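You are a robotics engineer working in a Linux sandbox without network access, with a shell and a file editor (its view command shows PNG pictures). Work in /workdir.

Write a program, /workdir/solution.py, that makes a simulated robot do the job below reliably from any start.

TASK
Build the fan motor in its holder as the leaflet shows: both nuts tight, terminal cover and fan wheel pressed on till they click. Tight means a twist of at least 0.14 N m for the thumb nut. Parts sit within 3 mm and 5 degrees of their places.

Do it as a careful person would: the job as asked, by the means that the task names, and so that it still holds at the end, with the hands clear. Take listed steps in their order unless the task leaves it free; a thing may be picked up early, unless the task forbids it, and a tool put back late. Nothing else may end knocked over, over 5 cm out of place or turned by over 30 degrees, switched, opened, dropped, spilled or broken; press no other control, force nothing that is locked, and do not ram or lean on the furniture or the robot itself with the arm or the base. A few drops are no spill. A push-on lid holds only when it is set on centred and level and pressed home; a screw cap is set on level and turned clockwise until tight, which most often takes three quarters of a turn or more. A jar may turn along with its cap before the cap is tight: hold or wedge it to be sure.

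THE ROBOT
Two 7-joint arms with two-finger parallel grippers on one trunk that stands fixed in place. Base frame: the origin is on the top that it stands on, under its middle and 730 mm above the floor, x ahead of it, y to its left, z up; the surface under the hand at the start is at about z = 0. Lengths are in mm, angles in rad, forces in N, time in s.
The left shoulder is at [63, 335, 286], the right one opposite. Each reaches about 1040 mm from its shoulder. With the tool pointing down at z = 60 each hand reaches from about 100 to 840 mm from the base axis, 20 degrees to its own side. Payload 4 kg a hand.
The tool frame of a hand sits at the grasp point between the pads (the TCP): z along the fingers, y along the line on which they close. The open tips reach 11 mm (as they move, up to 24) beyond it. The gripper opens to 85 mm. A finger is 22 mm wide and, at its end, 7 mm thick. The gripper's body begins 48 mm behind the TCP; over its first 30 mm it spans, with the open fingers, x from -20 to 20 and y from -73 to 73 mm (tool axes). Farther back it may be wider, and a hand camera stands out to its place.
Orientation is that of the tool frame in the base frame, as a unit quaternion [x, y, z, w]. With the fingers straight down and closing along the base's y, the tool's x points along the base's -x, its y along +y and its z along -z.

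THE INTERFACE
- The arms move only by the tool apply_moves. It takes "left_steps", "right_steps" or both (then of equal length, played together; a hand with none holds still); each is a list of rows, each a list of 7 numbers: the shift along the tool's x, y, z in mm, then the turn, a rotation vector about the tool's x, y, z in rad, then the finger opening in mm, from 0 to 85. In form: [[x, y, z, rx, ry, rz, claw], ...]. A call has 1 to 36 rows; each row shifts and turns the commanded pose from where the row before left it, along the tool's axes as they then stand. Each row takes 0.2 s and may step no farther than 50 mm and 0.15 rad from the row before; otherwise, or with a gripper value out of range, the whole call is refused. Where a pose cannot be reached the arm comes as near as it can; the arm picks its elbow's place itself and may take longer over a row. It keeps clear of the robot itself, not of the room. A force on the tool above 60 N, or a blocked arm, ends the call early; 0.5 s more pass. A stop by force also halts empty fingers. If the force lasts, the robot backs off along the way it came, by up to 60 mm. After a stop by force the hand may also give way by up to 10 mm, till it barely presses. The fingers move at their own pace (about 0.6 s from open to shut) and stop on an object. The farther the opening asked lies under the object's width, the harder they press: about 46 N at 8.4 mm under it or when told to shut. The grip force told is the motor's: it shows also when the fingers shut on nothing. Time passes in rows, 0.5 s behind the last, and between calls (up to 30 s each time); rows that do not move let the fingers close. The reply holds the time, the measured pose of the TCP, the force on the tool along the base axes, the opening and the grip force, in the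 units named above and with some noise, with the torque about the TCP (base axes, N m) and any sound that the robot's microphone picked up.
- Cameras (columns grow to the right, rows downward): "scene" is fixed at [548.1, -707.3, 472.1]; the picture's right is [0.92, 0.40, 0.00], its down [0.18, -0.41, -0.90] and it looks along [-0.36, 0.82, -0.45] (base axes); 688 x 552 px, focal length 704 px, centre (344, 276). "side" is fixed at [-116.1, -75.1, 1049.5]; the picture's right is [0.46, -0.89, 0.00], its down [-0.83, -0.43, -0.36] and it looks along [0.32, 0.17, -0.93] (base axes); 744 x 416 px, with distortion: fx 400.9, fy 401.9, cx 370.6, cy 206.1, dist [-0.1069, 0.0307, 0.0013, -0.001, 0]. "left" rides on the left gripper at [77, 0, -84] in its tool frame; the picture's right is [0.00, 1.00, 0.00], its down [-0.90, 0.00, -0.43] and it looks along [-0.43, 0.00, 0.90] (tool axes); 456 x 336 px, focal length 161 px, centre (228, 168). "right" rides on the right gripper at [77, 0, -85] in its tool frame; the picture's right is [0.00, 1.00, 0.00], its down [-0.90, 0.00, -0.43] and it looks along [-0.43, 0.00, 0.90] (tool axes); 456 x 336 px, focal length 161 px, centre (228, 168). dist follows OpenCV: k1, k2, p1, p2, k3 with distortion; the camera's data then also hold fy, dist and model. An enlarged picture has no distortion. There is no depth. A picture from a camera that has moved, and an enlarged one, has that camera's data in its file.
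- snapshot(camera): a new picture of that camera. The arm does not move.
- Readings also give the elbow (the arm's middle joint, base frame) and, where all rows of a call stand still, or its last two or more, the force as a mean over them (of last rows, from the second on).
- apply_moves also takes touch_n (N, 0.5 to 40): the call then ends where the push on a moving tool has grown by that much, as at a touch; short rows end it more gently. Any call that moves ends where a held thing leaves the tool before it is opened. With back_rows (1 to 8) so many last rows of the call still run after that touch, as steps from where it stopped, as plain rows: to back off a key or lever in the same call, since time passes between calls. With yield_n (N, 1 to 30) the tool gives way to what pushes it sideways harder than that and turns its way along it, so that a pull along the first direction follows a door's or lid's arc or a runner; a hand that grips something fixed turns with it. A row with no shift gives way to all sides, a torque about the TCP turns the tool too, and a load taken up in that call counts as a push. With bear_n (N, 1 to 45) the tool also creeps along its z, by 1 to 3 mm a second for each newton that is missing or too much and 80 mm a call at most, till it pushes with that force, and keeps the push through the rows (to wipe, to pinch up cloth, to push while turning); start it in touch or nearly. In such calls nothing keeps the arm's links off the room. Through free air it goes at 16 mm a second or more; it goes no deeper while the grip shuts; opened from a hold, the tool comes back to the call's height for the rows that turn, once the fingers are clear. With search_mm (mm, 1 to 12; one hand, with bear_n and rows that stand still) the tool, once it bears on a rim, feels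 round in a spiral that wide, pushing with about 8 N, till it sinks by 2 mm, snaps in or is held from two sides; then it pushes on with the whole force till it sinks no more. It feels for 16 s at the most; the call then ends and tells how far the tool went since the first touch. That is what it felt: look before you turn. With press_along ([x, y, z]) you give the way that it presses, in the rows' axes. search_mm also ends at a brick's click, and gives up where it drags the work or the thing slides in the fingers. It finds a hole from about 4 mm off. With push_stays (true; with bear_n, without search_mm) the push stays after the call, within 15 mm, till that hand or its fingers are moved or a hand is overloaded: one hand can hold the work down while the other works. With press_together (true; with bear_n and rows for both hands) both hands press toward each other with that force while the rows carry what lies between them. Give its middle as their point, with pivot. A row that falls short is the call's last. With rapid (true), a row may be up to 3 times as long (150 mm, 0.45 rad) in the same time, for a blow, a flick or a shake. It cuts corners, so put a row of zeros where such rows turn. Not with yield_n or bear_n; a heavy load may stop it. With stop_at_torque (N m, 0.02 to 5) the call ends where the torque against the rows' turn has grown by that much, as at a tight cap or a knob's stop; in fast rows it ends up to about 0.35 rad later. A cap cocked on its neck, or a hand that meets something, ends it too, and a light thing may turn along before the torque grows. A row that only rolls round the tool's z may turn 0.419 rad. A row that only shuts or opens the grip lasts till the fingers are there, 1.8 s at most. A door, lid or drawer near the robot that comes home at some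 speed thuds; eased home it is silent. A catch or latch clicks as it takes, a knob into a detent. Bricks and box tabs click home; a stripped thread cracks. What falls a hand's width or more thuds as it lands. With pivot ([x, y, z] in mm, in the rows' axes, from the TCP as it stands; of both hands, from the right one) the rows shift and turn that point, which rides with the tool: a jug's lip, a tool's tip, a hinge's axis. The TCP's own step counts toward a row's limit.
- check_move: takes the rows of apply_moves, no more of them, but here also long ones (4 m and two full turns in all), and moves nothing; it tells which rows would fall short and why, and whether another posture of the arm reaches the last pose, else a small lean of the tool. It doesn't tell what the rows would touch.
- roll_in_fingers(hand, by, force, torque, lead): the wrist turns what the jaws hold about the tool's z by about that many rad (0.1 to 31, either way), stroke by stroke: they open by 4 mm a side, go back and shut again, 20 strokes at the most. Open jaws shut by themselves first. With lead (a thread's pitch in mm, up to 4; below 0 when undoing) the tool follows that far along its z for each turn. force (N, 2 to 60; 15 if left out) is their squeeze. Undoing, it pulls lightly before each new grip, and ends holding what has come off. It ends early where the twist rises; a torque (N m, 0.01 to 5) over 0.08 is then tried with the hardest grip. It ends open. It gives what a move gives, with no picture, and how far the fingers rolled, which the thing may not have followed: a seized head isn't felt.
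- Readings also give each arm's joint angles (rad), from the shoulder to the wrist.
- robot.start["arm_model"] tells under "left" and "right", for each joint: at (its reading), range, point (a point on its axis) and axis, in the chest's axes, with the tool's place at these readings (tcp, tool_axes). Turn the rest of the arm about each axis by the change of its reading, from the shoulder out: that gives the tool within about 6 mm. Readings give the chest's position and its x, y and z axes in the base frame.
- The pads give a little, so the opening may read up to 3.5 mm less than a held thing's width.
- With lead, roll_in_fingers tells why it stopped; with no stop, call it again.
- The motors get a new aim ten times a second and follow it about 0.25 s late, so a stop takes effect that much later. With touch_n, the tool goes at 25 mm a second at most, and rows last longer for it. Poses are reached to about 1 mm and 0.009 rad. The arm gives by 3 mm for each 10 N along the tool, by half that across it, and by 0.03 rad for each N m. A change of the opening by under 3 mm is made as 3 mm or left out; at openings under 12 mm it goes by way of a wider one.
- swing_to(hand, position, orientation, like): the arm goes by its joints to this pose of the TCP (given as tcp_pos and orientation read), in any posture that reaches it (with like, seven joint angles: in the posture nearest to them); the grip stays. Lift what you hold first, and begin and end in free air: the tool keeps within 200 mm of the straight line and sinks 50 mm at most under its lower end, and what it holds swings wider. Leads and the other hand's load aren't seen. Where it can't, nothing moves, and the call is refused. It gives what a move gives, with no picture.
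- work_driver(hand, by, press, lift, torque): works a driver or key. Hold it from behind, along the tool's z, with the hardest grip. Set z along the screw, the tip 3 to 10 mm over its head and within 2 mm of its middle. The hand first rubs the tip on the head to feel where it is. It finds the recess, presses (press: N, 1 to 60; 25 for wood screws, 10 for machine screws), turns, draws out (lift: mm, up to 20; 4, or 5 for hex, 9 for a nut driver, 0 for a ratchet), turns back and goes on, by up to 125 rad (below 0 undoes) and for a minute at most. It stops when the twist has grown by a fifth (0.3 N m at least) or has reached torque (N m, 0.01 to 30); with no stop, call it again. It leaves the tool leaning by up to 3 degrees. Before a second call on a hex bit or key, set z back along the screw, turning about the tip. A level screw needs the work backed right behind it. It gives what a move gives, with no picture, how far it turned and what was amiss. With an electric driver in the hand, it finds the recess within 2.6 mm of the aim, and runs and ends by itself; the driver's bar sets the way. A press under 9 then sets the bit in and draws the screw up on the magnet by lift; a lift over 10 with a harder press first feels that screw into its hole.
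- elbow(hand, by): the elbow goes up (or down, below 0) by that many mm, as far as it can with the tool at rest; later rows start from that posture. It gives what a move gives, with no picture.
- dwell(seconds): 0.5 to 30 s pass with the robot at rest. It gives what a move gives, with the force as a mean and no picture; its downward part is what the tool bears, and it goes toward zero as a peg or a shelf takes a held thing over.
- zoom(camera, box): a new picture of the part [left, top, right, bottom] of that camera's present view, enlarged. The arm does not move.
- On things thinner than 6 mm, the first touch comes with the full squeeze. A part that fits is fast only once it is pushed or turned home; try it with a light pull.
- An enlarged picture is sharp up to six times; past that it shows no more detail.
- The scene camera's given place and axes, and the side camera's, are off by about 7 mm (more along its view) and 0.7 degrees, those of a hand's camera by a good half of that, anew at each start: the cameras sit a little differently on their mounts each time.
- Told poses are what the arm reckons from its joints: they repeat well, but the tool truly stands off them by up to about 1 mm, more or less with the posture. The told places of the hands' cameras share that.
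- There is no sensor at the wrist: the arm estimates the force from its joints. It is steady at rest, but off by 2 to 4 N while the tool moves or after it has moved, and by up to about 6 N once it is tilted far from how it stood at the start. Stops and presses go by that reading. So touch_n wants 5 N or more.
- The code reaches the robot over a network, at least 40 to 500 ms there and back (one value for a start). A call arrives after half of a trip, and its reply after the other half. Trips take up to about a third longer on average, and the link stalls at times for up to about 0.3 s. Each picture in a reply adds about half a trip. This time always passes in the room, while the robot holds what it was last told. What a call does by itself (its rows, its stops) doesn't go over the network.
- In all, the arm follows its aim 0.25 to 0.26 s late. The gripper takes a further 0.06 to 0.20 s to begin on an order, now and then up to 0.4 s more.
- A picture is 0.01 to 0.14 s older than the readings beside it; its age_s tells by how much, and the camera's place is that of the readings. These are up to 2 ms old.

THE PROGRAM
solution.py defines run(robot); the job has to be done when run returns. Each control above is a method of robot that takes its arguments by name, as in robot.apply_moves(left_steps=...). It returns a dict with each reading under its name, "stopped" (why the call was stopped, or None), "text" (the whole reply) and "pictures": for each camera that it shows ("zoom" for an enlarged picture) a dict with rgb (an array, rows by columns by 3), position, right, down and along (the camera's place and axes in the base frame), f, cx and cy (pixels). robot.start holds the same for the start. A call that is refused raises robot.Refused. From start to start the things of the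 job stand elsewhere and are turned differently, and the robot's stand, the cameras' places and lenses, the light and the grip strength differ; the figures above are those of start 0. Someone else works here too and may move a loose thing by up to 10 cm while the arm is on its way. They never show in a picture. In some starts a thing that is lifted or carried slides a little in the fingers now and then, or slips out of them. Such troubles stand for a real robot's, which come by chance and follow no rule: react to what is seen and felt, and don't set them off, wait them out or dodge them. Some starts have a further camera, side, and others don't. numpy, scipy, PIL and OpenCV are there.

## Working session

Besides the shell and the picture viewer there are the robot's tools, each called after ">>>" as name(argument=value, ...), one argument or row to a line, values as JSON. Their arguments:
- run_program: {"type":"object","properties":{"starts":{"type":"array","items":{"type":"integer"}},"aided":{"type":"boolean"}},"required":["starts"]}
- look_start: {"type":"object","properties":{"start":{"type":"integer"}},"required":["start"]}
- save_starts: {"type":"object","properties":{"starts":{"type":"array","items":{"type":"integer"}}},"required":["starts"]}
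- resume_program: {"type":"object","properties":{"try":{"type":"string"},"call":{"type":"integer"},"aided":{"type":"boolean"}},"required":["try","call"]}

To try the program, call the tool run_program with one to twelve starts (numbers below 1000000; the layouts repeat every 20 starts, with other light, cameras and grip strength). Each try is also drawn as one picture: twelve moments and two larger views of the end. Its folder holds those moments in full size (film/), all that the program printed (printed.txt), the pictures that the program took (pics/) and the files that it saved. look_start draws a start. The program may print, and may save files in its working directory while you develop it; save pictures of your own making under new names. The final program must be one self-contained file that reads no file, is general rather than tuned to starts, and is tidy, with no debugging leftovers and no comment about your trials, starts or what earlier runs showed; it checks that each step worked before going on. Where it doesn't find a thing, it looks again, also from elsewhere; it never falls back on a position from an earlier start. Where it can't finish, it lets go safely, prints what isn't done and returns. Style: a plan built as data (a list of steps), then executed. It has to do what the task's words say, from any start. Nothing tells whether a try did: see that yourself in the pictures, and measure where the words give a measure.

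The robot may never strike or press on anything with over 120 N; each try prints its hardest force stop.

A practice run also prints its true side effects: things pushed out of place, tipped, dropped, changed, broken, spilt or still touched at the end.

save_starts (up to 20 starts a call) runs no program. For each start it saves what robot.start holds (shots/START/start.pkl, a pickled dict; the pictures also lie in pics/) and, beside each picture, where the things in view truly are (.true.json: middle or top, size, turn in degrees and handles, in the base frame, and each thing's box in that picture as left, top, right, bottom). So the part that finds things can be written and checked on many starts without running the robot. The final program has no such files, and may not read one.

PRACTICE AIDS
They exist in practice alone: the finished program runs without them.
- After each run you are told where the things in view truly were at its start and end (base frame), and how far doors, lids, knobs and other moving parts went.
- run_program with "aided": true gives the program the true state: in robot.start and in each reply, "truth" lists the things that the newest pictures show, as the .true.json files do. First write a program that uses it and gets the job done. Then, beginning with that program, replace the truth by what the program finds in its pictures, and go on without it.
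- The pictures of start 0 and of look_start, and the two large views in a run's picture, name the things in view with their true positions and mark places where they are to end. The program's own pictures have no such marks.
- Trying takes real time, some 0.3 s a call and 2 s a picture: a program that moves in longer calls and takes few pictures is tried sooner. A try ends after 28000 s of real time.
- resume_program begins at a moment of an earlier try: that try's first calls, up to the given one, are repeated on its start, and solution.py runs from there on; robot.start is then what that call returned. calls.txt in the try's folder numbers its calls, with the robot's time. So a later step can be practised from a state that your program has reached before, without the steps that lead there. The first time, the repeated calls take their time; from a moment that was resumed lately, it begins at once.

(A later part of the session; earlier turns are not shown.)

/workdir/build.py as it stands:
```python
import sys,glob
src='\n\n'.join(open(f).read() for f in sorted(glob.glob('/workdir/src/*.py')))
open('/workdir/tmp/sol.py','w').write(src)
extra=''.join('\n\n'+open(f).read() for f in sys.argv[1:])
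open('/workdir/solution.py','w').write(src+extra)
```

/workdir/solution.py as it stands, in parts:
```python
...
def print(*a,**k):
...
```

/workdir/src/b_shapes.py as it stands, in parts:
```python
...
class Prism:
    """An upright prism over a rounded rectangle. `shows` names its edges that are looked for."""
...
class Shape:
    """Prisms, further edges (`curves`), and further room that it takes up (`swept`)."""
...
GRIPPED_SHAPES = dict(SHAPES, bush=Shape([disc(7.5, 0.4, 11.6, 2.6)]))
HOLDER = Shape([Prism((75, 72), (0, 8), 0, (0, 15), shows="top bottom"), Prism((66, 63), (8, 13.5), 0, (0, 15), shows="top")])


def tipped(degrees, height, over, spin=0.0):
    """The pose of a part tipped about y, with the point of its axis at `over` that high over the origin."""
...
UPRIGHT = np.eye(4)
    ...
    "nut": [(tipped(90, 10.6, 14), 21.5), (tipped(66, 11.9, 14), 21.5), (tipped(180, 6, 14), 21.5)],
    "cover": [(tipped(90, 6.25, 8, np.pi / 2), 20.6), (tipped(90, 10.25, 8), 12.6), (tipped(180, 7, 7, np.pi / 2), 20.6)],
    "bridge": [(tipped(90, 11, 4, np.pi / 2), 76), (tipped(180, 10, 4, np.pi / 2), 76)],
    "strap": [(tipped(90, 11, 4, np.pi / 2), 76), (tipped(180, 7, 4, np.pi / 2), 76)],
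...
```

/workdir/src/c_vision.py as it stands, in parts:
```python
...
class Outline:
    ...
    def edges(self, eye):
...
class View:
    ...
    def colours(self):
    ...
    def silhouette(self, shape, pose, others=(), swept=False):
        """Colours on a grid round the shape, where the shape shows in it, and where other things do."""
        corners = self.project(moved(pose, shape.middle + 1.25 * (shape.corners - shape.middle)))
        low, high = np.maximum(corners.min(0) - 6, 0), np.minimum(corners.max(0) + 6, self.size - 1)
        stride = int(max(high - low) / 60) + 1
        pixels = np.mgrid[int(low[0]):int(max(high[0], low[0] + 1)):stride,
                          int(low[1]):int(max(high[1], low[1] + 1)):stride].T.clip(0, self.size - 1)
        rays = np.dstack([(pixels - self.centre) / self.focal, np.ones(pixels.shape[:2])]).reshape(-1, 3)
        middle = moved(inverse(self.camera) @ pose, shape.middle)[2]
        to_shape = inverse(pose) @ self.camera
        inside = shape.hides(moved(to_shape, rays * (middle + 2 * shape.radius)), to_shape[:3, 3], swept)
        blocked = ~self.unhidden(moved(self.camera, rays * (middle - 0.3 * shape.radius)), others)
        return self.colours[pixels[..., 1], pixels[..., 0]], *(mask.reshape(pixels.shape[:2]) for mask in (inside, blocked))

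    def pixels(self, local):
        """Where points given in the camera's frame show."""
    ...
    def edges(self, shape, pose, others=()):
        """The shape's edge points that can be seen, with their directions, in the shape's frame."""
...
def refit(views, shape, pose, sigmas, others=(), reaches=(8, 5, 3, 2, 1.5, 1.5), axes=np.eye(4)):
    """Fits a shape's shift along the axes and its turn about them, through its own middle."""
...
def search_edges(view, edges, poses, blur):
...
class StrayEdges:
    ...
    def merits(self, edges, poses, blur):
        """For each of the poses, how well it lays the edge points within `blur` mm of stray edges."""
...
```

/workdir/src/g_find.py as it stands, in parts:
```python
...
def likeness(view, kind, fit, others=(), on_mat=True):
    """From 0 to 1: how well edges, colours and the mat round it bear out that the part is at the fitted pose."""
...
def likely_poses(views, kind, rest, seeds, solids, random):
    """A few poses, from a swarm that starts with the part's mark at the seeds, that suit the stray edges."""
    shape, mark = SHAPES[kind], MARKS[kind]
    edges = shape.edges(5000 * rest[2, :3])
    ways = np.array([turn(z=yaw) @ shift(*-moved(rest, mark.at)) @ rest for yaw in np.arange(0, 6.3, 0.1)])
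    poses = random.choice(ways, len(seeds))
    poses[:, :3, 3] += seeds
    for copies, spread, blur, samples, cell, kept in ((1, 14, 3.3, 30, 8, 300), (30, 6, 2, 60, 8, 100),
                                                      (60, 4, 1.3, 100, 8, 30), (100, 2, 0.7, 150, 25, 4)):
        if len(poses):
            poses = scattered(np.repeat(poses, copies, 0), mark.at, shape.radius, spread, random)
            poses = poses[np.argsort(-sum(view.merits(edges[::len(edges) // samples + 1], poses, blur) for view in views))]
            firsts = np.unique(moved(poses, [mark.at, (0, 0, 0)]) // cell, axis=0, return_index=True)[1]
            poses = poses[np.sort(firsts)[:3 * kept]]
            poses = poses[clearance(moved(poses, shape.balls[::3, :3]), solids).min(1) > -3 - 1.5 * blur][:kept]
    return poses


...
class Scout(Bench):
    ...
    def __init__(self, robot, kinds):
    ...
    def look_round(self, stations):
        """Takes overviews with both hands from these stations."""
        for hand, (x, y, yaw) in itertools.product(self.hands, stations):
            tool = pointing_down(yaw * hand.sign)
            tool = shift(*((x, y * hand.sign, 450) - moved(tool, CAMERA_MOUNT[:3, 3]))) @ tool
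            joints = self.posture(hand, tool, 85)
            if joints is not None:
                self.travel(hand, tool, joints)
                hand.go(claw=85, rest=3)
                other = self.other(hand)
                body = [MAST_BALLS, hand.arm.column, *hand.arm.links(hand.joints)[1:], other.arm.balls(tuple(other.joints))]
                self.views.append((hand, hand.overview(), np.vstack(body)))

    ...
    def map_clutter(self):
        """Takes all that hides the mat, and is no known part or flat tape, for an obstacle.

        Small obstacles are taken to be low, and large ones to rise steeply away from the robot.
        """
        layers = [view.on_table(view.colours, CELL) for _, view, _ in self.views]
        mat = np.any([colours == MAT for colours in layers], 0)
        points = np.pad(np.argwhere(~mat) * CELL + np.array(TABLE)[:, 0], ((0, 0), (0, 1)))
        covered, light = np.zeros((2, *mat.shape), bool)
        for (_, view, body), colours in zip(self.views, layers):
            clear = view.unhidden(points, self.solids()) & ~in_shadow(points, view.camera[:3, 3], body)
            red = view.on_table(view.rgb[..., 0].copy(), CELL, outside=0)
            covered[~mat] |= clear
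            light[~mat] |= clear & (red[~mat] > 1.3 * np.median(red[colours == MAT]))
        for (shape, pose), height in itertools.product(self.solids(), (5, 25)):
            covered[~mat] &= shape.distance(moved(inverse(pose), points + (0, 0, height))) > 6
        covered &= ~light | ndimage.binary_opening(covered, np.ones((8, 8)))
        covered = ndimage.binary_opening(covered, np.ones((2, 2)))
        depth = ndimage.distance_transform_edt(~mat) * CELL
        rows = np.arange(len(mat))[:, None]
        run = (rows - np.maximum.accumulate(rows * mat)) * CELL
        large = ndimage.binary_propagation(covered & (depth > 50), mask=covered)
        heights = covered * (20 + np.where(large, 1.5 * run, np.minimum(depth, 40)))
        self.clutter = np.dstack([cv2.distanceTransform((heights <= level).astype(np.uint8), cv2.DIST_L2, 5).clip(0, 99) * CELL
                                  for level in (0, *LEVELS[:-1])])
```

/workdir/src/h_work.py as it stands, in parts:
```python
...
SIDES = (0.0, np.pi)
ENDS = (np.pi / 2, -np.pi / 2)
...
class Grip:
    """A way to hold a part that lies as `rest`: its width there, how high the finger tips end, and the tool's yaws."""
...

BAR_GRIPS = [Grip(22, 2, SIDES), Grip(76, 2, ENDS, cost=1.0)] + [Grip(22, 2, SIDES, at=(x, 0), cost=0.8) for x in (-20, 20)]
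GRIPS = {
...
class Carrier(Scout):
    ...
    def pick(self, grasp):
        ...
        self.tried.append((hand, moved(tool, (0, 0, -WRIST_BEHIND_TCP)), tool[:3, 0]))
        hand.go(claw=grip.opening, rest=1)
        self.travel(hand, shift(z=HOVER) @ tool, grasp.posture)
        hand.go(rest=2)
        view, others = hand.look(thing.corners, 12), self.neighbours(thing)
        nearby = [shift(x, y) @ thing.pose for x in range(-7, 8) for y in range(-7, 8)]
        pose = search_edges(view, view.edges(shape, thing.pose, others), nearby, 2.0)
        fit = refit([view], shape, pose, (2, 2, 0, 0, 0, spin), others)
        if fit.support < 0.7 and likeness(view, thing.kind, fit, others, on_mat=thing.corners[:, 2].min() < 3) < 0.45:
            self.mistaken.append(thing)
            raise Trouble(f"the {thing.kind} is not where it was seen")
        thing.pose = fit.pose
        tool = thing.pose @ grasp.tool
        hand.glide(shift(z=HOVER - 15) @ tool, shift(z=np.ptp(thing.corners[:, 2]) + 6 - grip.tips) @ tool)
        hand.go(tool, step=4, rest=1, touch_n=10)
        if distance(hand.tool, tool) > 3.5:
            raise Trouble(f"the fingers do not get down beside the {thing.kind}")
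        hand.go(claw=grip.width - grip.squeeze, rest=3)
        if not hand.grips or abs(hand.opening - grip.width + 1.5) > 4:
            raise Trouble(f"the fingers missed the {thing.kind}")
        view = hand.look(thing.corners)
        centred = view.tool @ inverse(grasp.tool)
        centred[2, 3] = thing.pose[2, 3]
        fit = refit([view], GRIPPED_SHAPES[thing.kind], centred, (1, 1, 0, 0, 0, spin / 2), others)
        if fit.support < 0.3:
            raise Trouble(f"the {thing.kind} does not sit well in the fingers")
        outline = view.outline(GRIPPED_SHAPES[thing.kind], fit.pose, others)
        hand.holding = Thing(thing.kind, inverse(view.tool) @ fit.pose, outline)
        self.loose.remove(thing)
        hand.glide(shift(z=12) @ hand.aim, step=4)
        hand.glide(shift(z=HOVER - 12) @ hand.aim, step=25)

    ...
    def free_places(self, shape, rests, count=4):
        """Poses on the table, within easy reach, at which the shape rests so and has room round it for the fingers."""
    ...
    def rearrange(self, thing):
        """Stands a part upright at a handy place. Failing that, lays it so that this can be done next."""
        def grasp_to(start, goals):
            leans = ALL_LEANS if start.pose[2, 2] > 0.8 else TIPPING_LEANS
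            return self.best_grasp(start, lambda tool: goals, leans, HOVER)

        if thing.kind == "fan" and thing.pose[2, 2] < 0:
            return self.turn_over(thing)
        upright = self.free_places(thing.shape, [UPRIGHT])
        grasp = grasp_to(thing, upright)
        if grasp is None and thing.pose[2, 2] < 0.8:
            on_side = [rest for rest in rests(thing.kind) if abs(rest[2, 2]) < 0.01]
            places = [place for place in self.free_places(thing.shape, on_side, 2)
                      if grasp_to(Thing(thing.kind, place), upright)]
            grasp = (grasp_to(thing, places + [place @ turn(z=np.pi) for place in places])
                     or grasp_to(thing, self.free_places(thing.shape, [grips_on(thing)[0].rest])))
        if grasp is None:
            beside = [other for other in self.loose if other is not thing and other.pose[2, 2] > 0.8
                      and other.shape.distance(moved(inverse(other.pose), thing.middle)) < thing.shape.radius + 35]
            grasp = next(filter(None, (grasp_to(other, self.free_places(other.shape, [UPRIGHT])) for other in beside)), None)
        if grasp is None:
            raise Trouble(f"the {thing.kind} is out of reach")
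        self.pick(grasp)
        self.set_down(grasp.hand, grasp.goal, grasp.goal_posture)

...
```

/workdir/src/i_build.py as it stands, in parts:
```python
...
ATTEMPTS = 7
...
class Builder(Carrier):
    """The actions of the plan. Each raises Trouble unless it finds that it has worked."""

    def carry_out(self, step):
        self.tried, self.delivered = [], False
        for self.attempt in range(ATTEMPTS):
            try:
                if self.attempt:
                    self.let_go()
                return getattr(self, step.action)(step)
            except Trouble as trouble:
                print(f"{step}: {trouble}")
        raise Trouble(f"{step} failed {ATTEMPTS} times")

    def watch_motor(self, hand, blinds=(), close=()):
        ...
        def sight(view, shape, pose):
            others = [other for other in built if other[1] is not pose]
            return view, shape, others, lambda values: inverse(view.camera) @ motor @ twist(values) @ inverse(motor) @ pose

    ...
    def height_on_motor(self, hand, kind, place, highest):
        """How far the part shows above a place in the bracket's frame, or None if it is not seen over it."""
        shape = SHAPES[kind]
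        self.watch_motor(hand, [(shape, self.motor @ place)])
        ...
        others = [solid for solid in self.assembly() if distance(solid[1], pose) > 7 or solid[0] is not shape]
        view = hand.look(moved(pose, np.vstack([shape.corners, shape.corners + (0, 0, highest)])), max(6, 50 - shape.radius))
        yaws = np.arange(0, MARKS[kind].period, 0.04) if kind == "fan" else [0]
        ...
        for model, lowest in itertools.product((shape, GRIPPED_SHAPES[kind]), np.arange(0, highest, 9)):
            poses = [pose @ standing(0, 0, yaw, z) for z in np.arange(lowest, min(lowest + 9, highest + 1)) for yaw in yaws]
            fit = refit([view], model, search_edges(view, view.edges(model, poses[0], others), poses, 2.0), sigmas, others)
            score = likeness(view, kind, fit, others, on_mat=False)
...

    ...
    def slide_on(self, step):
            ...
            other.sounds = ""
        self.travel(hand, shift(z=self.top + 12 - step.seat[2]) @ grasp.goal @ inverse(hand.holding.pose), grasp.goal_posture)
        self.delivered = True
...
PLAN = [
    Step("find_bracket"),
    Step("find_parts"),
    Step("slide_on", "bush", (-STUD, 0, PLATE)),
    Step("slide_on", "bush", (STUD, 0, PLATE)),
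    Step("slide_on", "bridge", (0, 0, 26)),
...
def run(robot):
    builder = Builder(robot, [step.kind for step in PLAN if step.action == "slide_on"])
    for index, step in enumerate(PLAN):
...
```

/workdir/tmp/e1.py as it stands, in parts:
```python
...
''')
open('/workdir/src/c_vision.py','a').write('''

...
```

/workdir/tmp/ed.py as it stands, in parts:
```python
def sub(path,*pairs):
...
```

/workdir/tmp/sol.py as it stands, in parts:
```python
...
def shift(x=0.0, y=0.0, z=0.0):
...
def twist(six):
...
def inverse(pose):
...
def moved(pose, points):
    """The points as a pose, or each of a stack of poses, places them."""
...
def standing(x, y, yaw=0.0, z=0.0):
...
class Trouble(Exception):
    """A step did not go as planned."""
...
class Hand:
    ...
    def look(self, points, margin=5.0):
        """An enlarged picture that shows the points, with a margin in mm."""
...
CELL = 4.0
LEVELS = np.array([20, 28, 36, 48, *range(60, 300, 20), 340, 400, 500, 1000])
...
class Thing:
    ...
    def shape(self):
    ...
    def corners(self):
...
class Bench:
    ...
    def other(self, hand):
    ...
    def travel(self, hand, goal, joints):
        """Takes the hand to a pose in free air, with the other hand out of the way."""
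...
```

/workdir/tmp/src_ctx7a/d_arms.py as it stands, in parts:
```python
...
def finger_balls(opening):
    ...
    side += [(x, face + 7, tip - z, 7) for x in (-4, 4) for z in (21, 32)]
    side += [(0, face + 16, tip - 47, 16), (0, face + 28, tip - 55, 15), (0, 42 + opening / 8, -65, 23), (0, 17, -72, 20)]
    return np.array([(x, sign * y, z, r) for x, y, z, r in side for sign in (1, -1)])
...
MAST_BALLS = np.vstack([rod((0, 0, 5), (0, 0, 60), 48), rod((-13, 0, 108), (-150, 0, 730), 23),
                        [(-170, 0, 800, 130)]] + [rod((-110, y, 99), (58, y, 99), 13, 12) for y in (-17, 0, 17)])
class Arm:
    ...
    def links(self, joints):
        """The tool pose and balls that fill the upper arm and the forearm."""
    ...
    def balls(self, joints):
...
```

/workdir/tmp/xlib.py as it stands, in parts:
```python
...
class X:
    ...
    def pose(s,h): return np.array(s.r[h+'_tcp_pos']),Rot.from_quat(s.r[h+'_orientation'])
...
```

```bash
cd /workdir && cp -r src tmp/src_ctx8a && python build.py && (python -m pyflakes solution.py || true); awk 'length>120{print FILENAME": "FNR": "length}' src/*.py; python - <<'E'
import ast,re,collections
s=open('/workdir/solution.py').read()
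t=ast.parse(s)
names=set()
for n in ast.walk(t):
    if isinstance(n,(ast.FunctionDef,ast.ClassDef)): names.add(n.name)
for n in t.body:
    if isinstance(n,ast.Assign):
        for x in ast.walk(n.targets[0]):
            if isinstance(x,ast.Name): names.add(x.id)
for k in sorted(names):
    c=len(re.findall(r'\b'+k+r'\b',s))
    if c<2: print('unused',k)
E
cat tmp/dry.py | head -80; ls runs | tail -15; nproc; df -h /workdir | tail -1
```

```text
src/b_shapes.py: 184: 126
src/b_shapes.py: 199: 122
src/c_vision.py: 82: 124
src/d_arms.py: 22: 122
src/g_find.py: 128: 123
src/g_find.py: 192: 124
src/g_find.py: 341: 127
src/h_work.py: 37: 124
src/h_work.py: 226: 125
src/i_build.py: 43: 123
src/i_build.py: 74: 125
src/i_build.py: 79: 124
src/i_build.py: 80: 123
src/i_build.py: 164: 126
unused __post_init__
unused __str__
import sys,os,time,json,glob,io,contextlib; sys.path.insert(0,'/workdir/tmp')
import ld, sol
from fake import *
from multiprocessing import Pool
from ld import tilt, heading
BR={15:(289,60),16:(339,10),19:(339,60),5:(239,60),6:(339,10),10:(339,10),11:(339,-40)}
class F2(Fake):
    def apply_moves(s,**kw):
        if 'touch_n' in kw and kw.get('left_steps',kw.get('right_steps'))[0][2]<1.6 : pass
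        return super().apply_moves(**kw)|dict(heard='snap' if 'bear_n' in kw else None)
    def roll_in_fingers(s,**kw): s.R['time']+=13; return s.rep(text='rose to the torque')
def fe(sights,sigmas,reaches): return Fit(np.zeros(len(sigmas)),1.,100)
def one(L):
    T=ld.truth(L); b=[P for k,P in T if k=='bracket']
    if not b and L not in BR: return f'{L} no bracket'
    motor=b[0] if b else standing(*BR[L],-np.pi/2)
    runs=glob.glob(f'/workdir/runs/00[89]_start{L}')
    start=pickle.load(open(f'/workdir/shots/{L}/start.pkl','rb'))
    sol.fit_edges=fe; sol.likeness=lambda *a,**k:1.; sol.search_edges=lambda v,e,poses,b: min(poses,key=lambda p:distance(p,np.mean(poses,0))) if len(poses)==225 or len(poses)==441 else poses[2] if len(poses)<1000 else poses[5*132+3*11+5]
    sol.Hand.grips=property(lambda h: h.holding is not None or getattr(h,'_g',0)>0)
    out=[]
    def fb(s,step):
        s.look_round(STATIONS[0]); s.motor=motor
        for h in reversed(s.hands): s.calibrate(h)
    def fp(s,step=None):
        if s.fitted or s.loose: return
        s.loose=[Thing(k,P@shift(x=-3.6*(k=='fan'))) for k,P in T if k!='bracket']
        if s.missing: out.append(f'missing {dict(s.missing)}')
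        if 0:
            d,o=ld.load(runs[0]); s.views=[]
            for x in o:
                if x['tag']=='survey':
                    h=s.hands[x['side']=='right']; q=np.array(x['R'][h.side+'_joint angles']); ot=s.other(h)
                    s.views.append((h,ld.view(x),np.vstack([MAST_BALLS,h.arm.column,*h.arm.links(q)[1:],ot.arm.balls(tuple(x['R'][ot.side+'_joint angles']))])))
            s.map_clutter(); np.save(f'/workdir/tmp/dry/cl{L}.npy',(s.clutter<-3).sum(2))
    pk=sol.Carrier.__dict__.get('_pk') or sol.Carrier.pick; sol.Carrier._pk=pk
    def pick(s,g):
        out.append(f"{g.thing.kind[:3]}{g.hand.side[0].upper()}"+(f"{180-np.degrees(tilt(g.tool)):.0f}" if tilt(g.tool)<3.1 else '')+('*' if g.goal[2,3]<5 else '')+('E' if g.grip.cost else ''))
        h=g.hand; go=h.go
        def go2(*a,**k):
            r=go(*a,**k)
            if k.get('claw')==g.grip.width-g.grip.squeeze: h._g=1; h.readings[h.side+'_gripper_width']=g.grip.width
            return r
        h.go=go2
        try: pk(s,g)
        finally: del h.go; h._g=0
    sol.Scout.find_bracket=fb; sol.Scout.find_parts=fp; sol.Carrier.pick=pick
    sol.Builder.height_on_motor=lambda s,h,k,p,hi: 0.; sol.Scout.inspect=lambda s,t: True
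    r=F2(start); t=time.time(); buf=io.StringIO()
    with contextlib.redirect_stdout(buf): sol.run(r)
    msg=list(dict.fromkeys(buf.getvalue().strip().split('\n')))
    return f"{L} t={r.R['time']:.0f} cpu={time.time()-t:.0f} "+' '.join(out)+' '+' / '.join(m[:90] for m in msg[:4])
if __name__=='__main__':
    for x in Pool(2).imap(one,[int(a) for a in sys.argv[1:]] or range(20)): print(x,flush=True)
025_start42
025_start43
025_start44
026_start21
026_start22
026_start23
026_start24
026_start26
026_start29
026_start36
026_start38
026_start39
026_start40
026_start43
026_start44
2
/dev/vda        252G  5.4G   76G   7% /
python3.13: No module named pyflakes
```

View /workdir/start0/pics/000_scene.png

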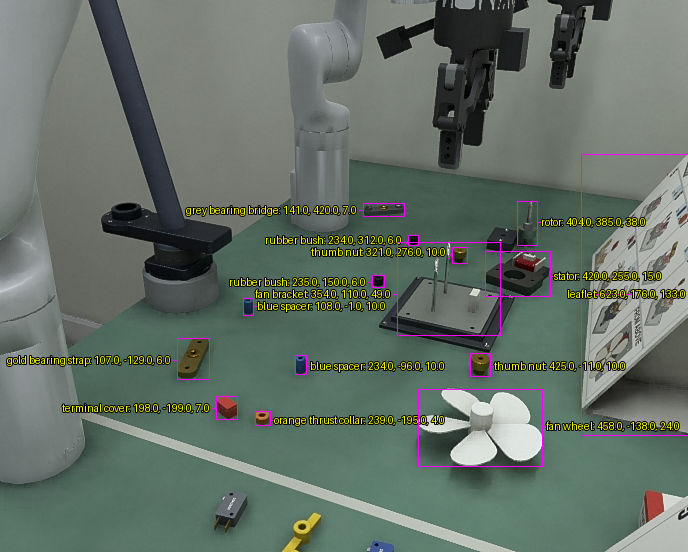

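```bash
cd /workdir && cat tmp/ed.py && cat > tmp/e30.py <<'E'
import sys; sys.path.insert(0,'/workdir/tmp')
from ed import sub
sub('/workdir/src/b_shapes.py',
('''HOLDER = Shape([Prism((75, 72), (0, 8), 0, (0, 15), shows="top bottom"), Prism((66, 63), (8, 13.5), 0, (0, 15), shows="top")])''',
'''HOLDER = Shape([Prism((75, 72), (0, 8), 0, (0, 15), shows="top bottom"),
                Prism((66, 63), (8, 13.5), 0, (0, 15), shows="top")])'''),
('''    "cover": [(tipped(90, 6.25, 8, np.pi / 2), 20.6), (tipped(90, 10.25, 8), 12.6), (tipped(180, 7, 7, np.pi / 2), 20.6)],''',
'''    "cover": [(tipped(90, 6.25, 8, np.pi / 2), 20.6), (tipped(90, 10.25, 8), 12.6),
              (tipped(180, 7, 7, np.pi / 2), 20.6)],'''))
sub('/workdir/src/c_vision.py',
('''        return self.colours[pixels[..., 1], pixels[..., 0]], *(mask.reshape(pixels.shape[:2]) for mask in (inside, blocked))''',
'''        colours = self.colours[pixels[..., 1], pixels[..., 0]]
        return colours, inside.reshape(colours.shape), blocked.reshape(colours.shape)'''))
sub('/workdir/src/d_arms.py',
('''    side += [(0, face + 16, tip - 47, 16), (0, face + 28, tip - 55, 15), (0, 42 + opening / 8, -65, 23), (0, 17, -72, 20)]''',
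'''    side += [(0, face + 16, tip - 47, 16), (0, face + 28, tip - 55, 15)]
    side += [(0, 42 + opening / 8, -65, 23), (0, 17, -72, 20)]'''))
sub('/workdir/src/g_find.py',
('''            poses = poses[np.argsort(-sum(view.merits(edges[::len(edges) // samples + 1], poses, blur) for view in views))]''',
'''            merits = sum(view.merits(edges[::len(edges) // samples + 1], poses, blur) for view in views)
            poses = poses[np.argsort(-merits)]'''),
('''                body = [MAST_BALLS, hand.arm.column, *hand.arm.links(hand.joints)[1:], other.arm.balls(tuple(other.joints))]''',
'''                body = [MAST_BALLS, hand.arm.column, *hand.arm.links(hand.joints)[1:],
                        other.arm.balls(tuple(other.joints))]'''),
('''        self.clutter = np.dstack([cv2.distanceTransform((heights <= level).astype(np.uint8), cv2.DIST_L2, 5).clip(0, 99) * CELL
                                  for level in (0, *LEVELS[:-1])])''',
'''        free = [(heights <= level).astype(np.uint8) for level in (0, *LEVELS[:-1])]
        self.clutter = CELL * np.dstack([cv2.distanceTransform(layer, cv2.DIST_L2, 5).clip(0, 99) for layer in free])'''))
sub('/workdir/src/h_work.py',
('''BAR_GRIPS = [Grip(22, 2, SIDES), Grip(76, 2, ENDS, cost=1.0)] + [Grip(22, 2, SIDES, at=(x, 0), cost=0.8) for x in (-20, 20)]''',
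'''BAR_GRIPS = [Grip(22, 2, SIDES), Grip(76, 2, ENDS, cost=1.0),
             Grip(22, 2, SIDES, at=(-20, 0), cost=0.8), Grip(22, 2, SIDES, at=(20, 0), cost=0.8)]'''),
('''            grasp = next(filter(None, (grasp_to(other, self.free_places(other.shape, [UPRIGHT])) for other in beside)), None)''',
'''            clearings = (grasp_to(other, self.free_places(other.shape, [UPRIGHT])) for other in beside)
            grasp = next(filter(None, clearings), None)'''),
('''        if fit.support < 0.7 and likeness(view, thing.kind, fit, others, on_mat=thing.corners[:, 2].min() < 3) < 0.45:''',
'''        on_mat = thing.corners[:, 2].min() < 3
        if fit.support < 0.7 and likeness(view, thing.kind, fit, others, on_mat) < 0.45:'''),
('''        if fit.support < 0.3:
            raise Trouble(f"the {thing.kind} does not sit''','''        if fit.support < (0.3 if on_mat or thing.pose[2, 2] > 0.8 else 0.15):
            raise Trouble(f"the {thing.kind} does not sit'''))
sub('/workdir/src/i_build.py',
('''    def carry_out(self, step):
        self.tried, self.delivered = [], False
        for self.attempt in range(ATTEMPTS):
            try:
                if self.attempt:
''','''    def __init__(self, robot, plan):
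        super().__init__(robot, [step.kind for step in plan if step.action == "slide_on"])
        self.delivered = False

    def carry_out(self, step):
        self.tried, self.delivered = [], False
        for attempt in range(ATTEMPTS):
            self.attempt = attempt
            try:
                if attempt:
'''),
('''            return view, shape, others, lambda values: inverse(view.camera) @ motor @ twist(values) @ inverse(motor) @ pose''',
'''            to_camera, local = inverse(view.camera) @ motor, inverse(motor) @ pose
            return view, shape, others, lambda values: to_camera @ twist(values) @ local'''),
('''        view = hand.look(moved(pose, np.vstack([shape.corners, shape.corners + (0, 0, highest)])), max(6, 50 - shape.radius))''',
'''        column = np.vstack([shape.corners, shape.corners + (0, 0, highest)])
        view = hand.look(moved(pose, column), max(6, 50 - shape.radius))'''),
('''            poses = [pose @ standing(0, 0, yaw, z) for z in np.arange(lowest, min(lowest + 9, highest + 1)) for yaw in yaws]
            fit = refit([view], model, search_edges(view, view.edges(model, poses[0], others), poses, 2.0), sigmas, others)''',
'''            heights = np.arange(lowest, min(lowest + 9, highest + 1))
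            poses = [pose @ standing(0, 0, yaw, z) for z in heights for yaw in yaws]
            likeliest = search_edges(view, view.edges(model, poses[0], others), poses, 2.0)
            fit = refit([view], model, likeliest, sigmas, others)'''),
('''        self.travel(hand, shift(z=self.top + 12 - step.seat[2]) @ grasp.goal @ inverse(hand.holding.pose), grasp.goal_posture)''',
'''        above = shift(z=self.top + 12 - step.seat[2]) @ grasp.goal
        self.travel(hand, above @ inverse(hand.holding.pose), grasp.goal_posture)'''),
('''    builder = Builder(robot, [step.kind for step in PLAN if step.action == "slide_on"])''','''    builder = Builder(robot, PLAN)'''))
E
python tmp/e30.py && awk 'length>120{print FILENAME": "FNR": "length}' src/*.py; python build.py && timeout 500 python tmp/dry.py 0 1 2 3
```

```text
def sub(path,*pairs):
    path='/workdir/'+path; s=open(path).read()
    for a,b in pairs:
        assert s.count(a)==1,(path,a,s.count(a))
        s=s.replace(a,b)
    open(path,'w').write(s)
0 t=792 cpu=15 busR busR briL32* briR staL rotL spaL spaL23* spaL colL strL nutL nutL covL fanR 
1 t=868 cpu=17 busL busR briL staL23* staR rotR49 spaR spaL colL strL11 nutL nutR23* nutL covR23* covR fanL 
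2 t=691 cpu=10 busR busR briL11 staL rotL spaL spaL colL strL nutL nutR covR fanR 
3 t=760 cpu=9 busL busL briR staR11 rotR spaR spaL colR strL nutR nutL covR fanR Traceback (most recent call last):
  File "/workdir/tmp/e30.py", line 3, in <module>
    sub('/workdir/src/b_shapes.py',
    ~~~^^^^^^^^^^^^^^^^^^^^^^^^^^^^
    ('''HOLDER = Shape([Prism((75, 72), (0, 8), 0, (0, 15), shows="top bottom"), Prism((66, 63), (8, 13.5), 0, (0, 15), shows="top")])''',
    ^^^^^^^^^^^^^^^^^^^^^^^^^^^^^^^^^^^^^^^^^^^^^^^^^^^^^^^^^^^^^^^^^^^^^^^^^^^^^^^^^^^^^^^^^^^^^^^^^^^^^^^^^^^^^^^^^^^^^^^^^^^^^^^^^^^^^^
    ...<3 lines>...
    '''    "cover": [(tipped(90, 6.25, 8, np.pi / 2), 20.6), (tipped(90, 10.25, 8), 12.6),
    ^^^^^^^^^^^^^^^^^^^^^^^^^^^^^^^^^^^^^^^^^^^^^^^^^^^^^^^^^^^^^^^^^^^^^^^^^^^^^^^^^^^^^^
                  (tipped(180, 7, 7, np.pi / 2), 20.6)],'''))
                  ^^^^^^^^^^^^^^^^^^^^^^^^^^^^^^^^^^^^^^^^^^^
  File "/workdir/tmp/ed.py", line 2, in sub
    path='/workdir/'+path; s=open(path).read()
                             ~~~~^^^^^^
FileNotFoundError: [Errno 2] No such file or directory: '/workdir//workdir/src/b_shapes.py'
```

```bash
cd /workdir && sed -i "s#sub('/workdir/#sub('#" tmp/e30.py && python tmp/e30.py && awk 'length>120{print FILENAME": "FNR": "length}' src/*.py; python build.py && timeout 500 python tmp/dry.py 0 1 && python build.py tmp/rec.py tmp/dev.py && python -c "import ast;ast.parse(open('solution.py').read())"
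```

```text
0 t=792 cpu=16 busR busR briL32* briR staL rotL spaL spaL23* spaL colL strL nutL nutL covL fanR 
1 t=868 cpu=17 busL busR briL staL23* staR rotR49 spaR spaL colL strL11 nutL nutR23* nutL covR23* covR fanL 
```

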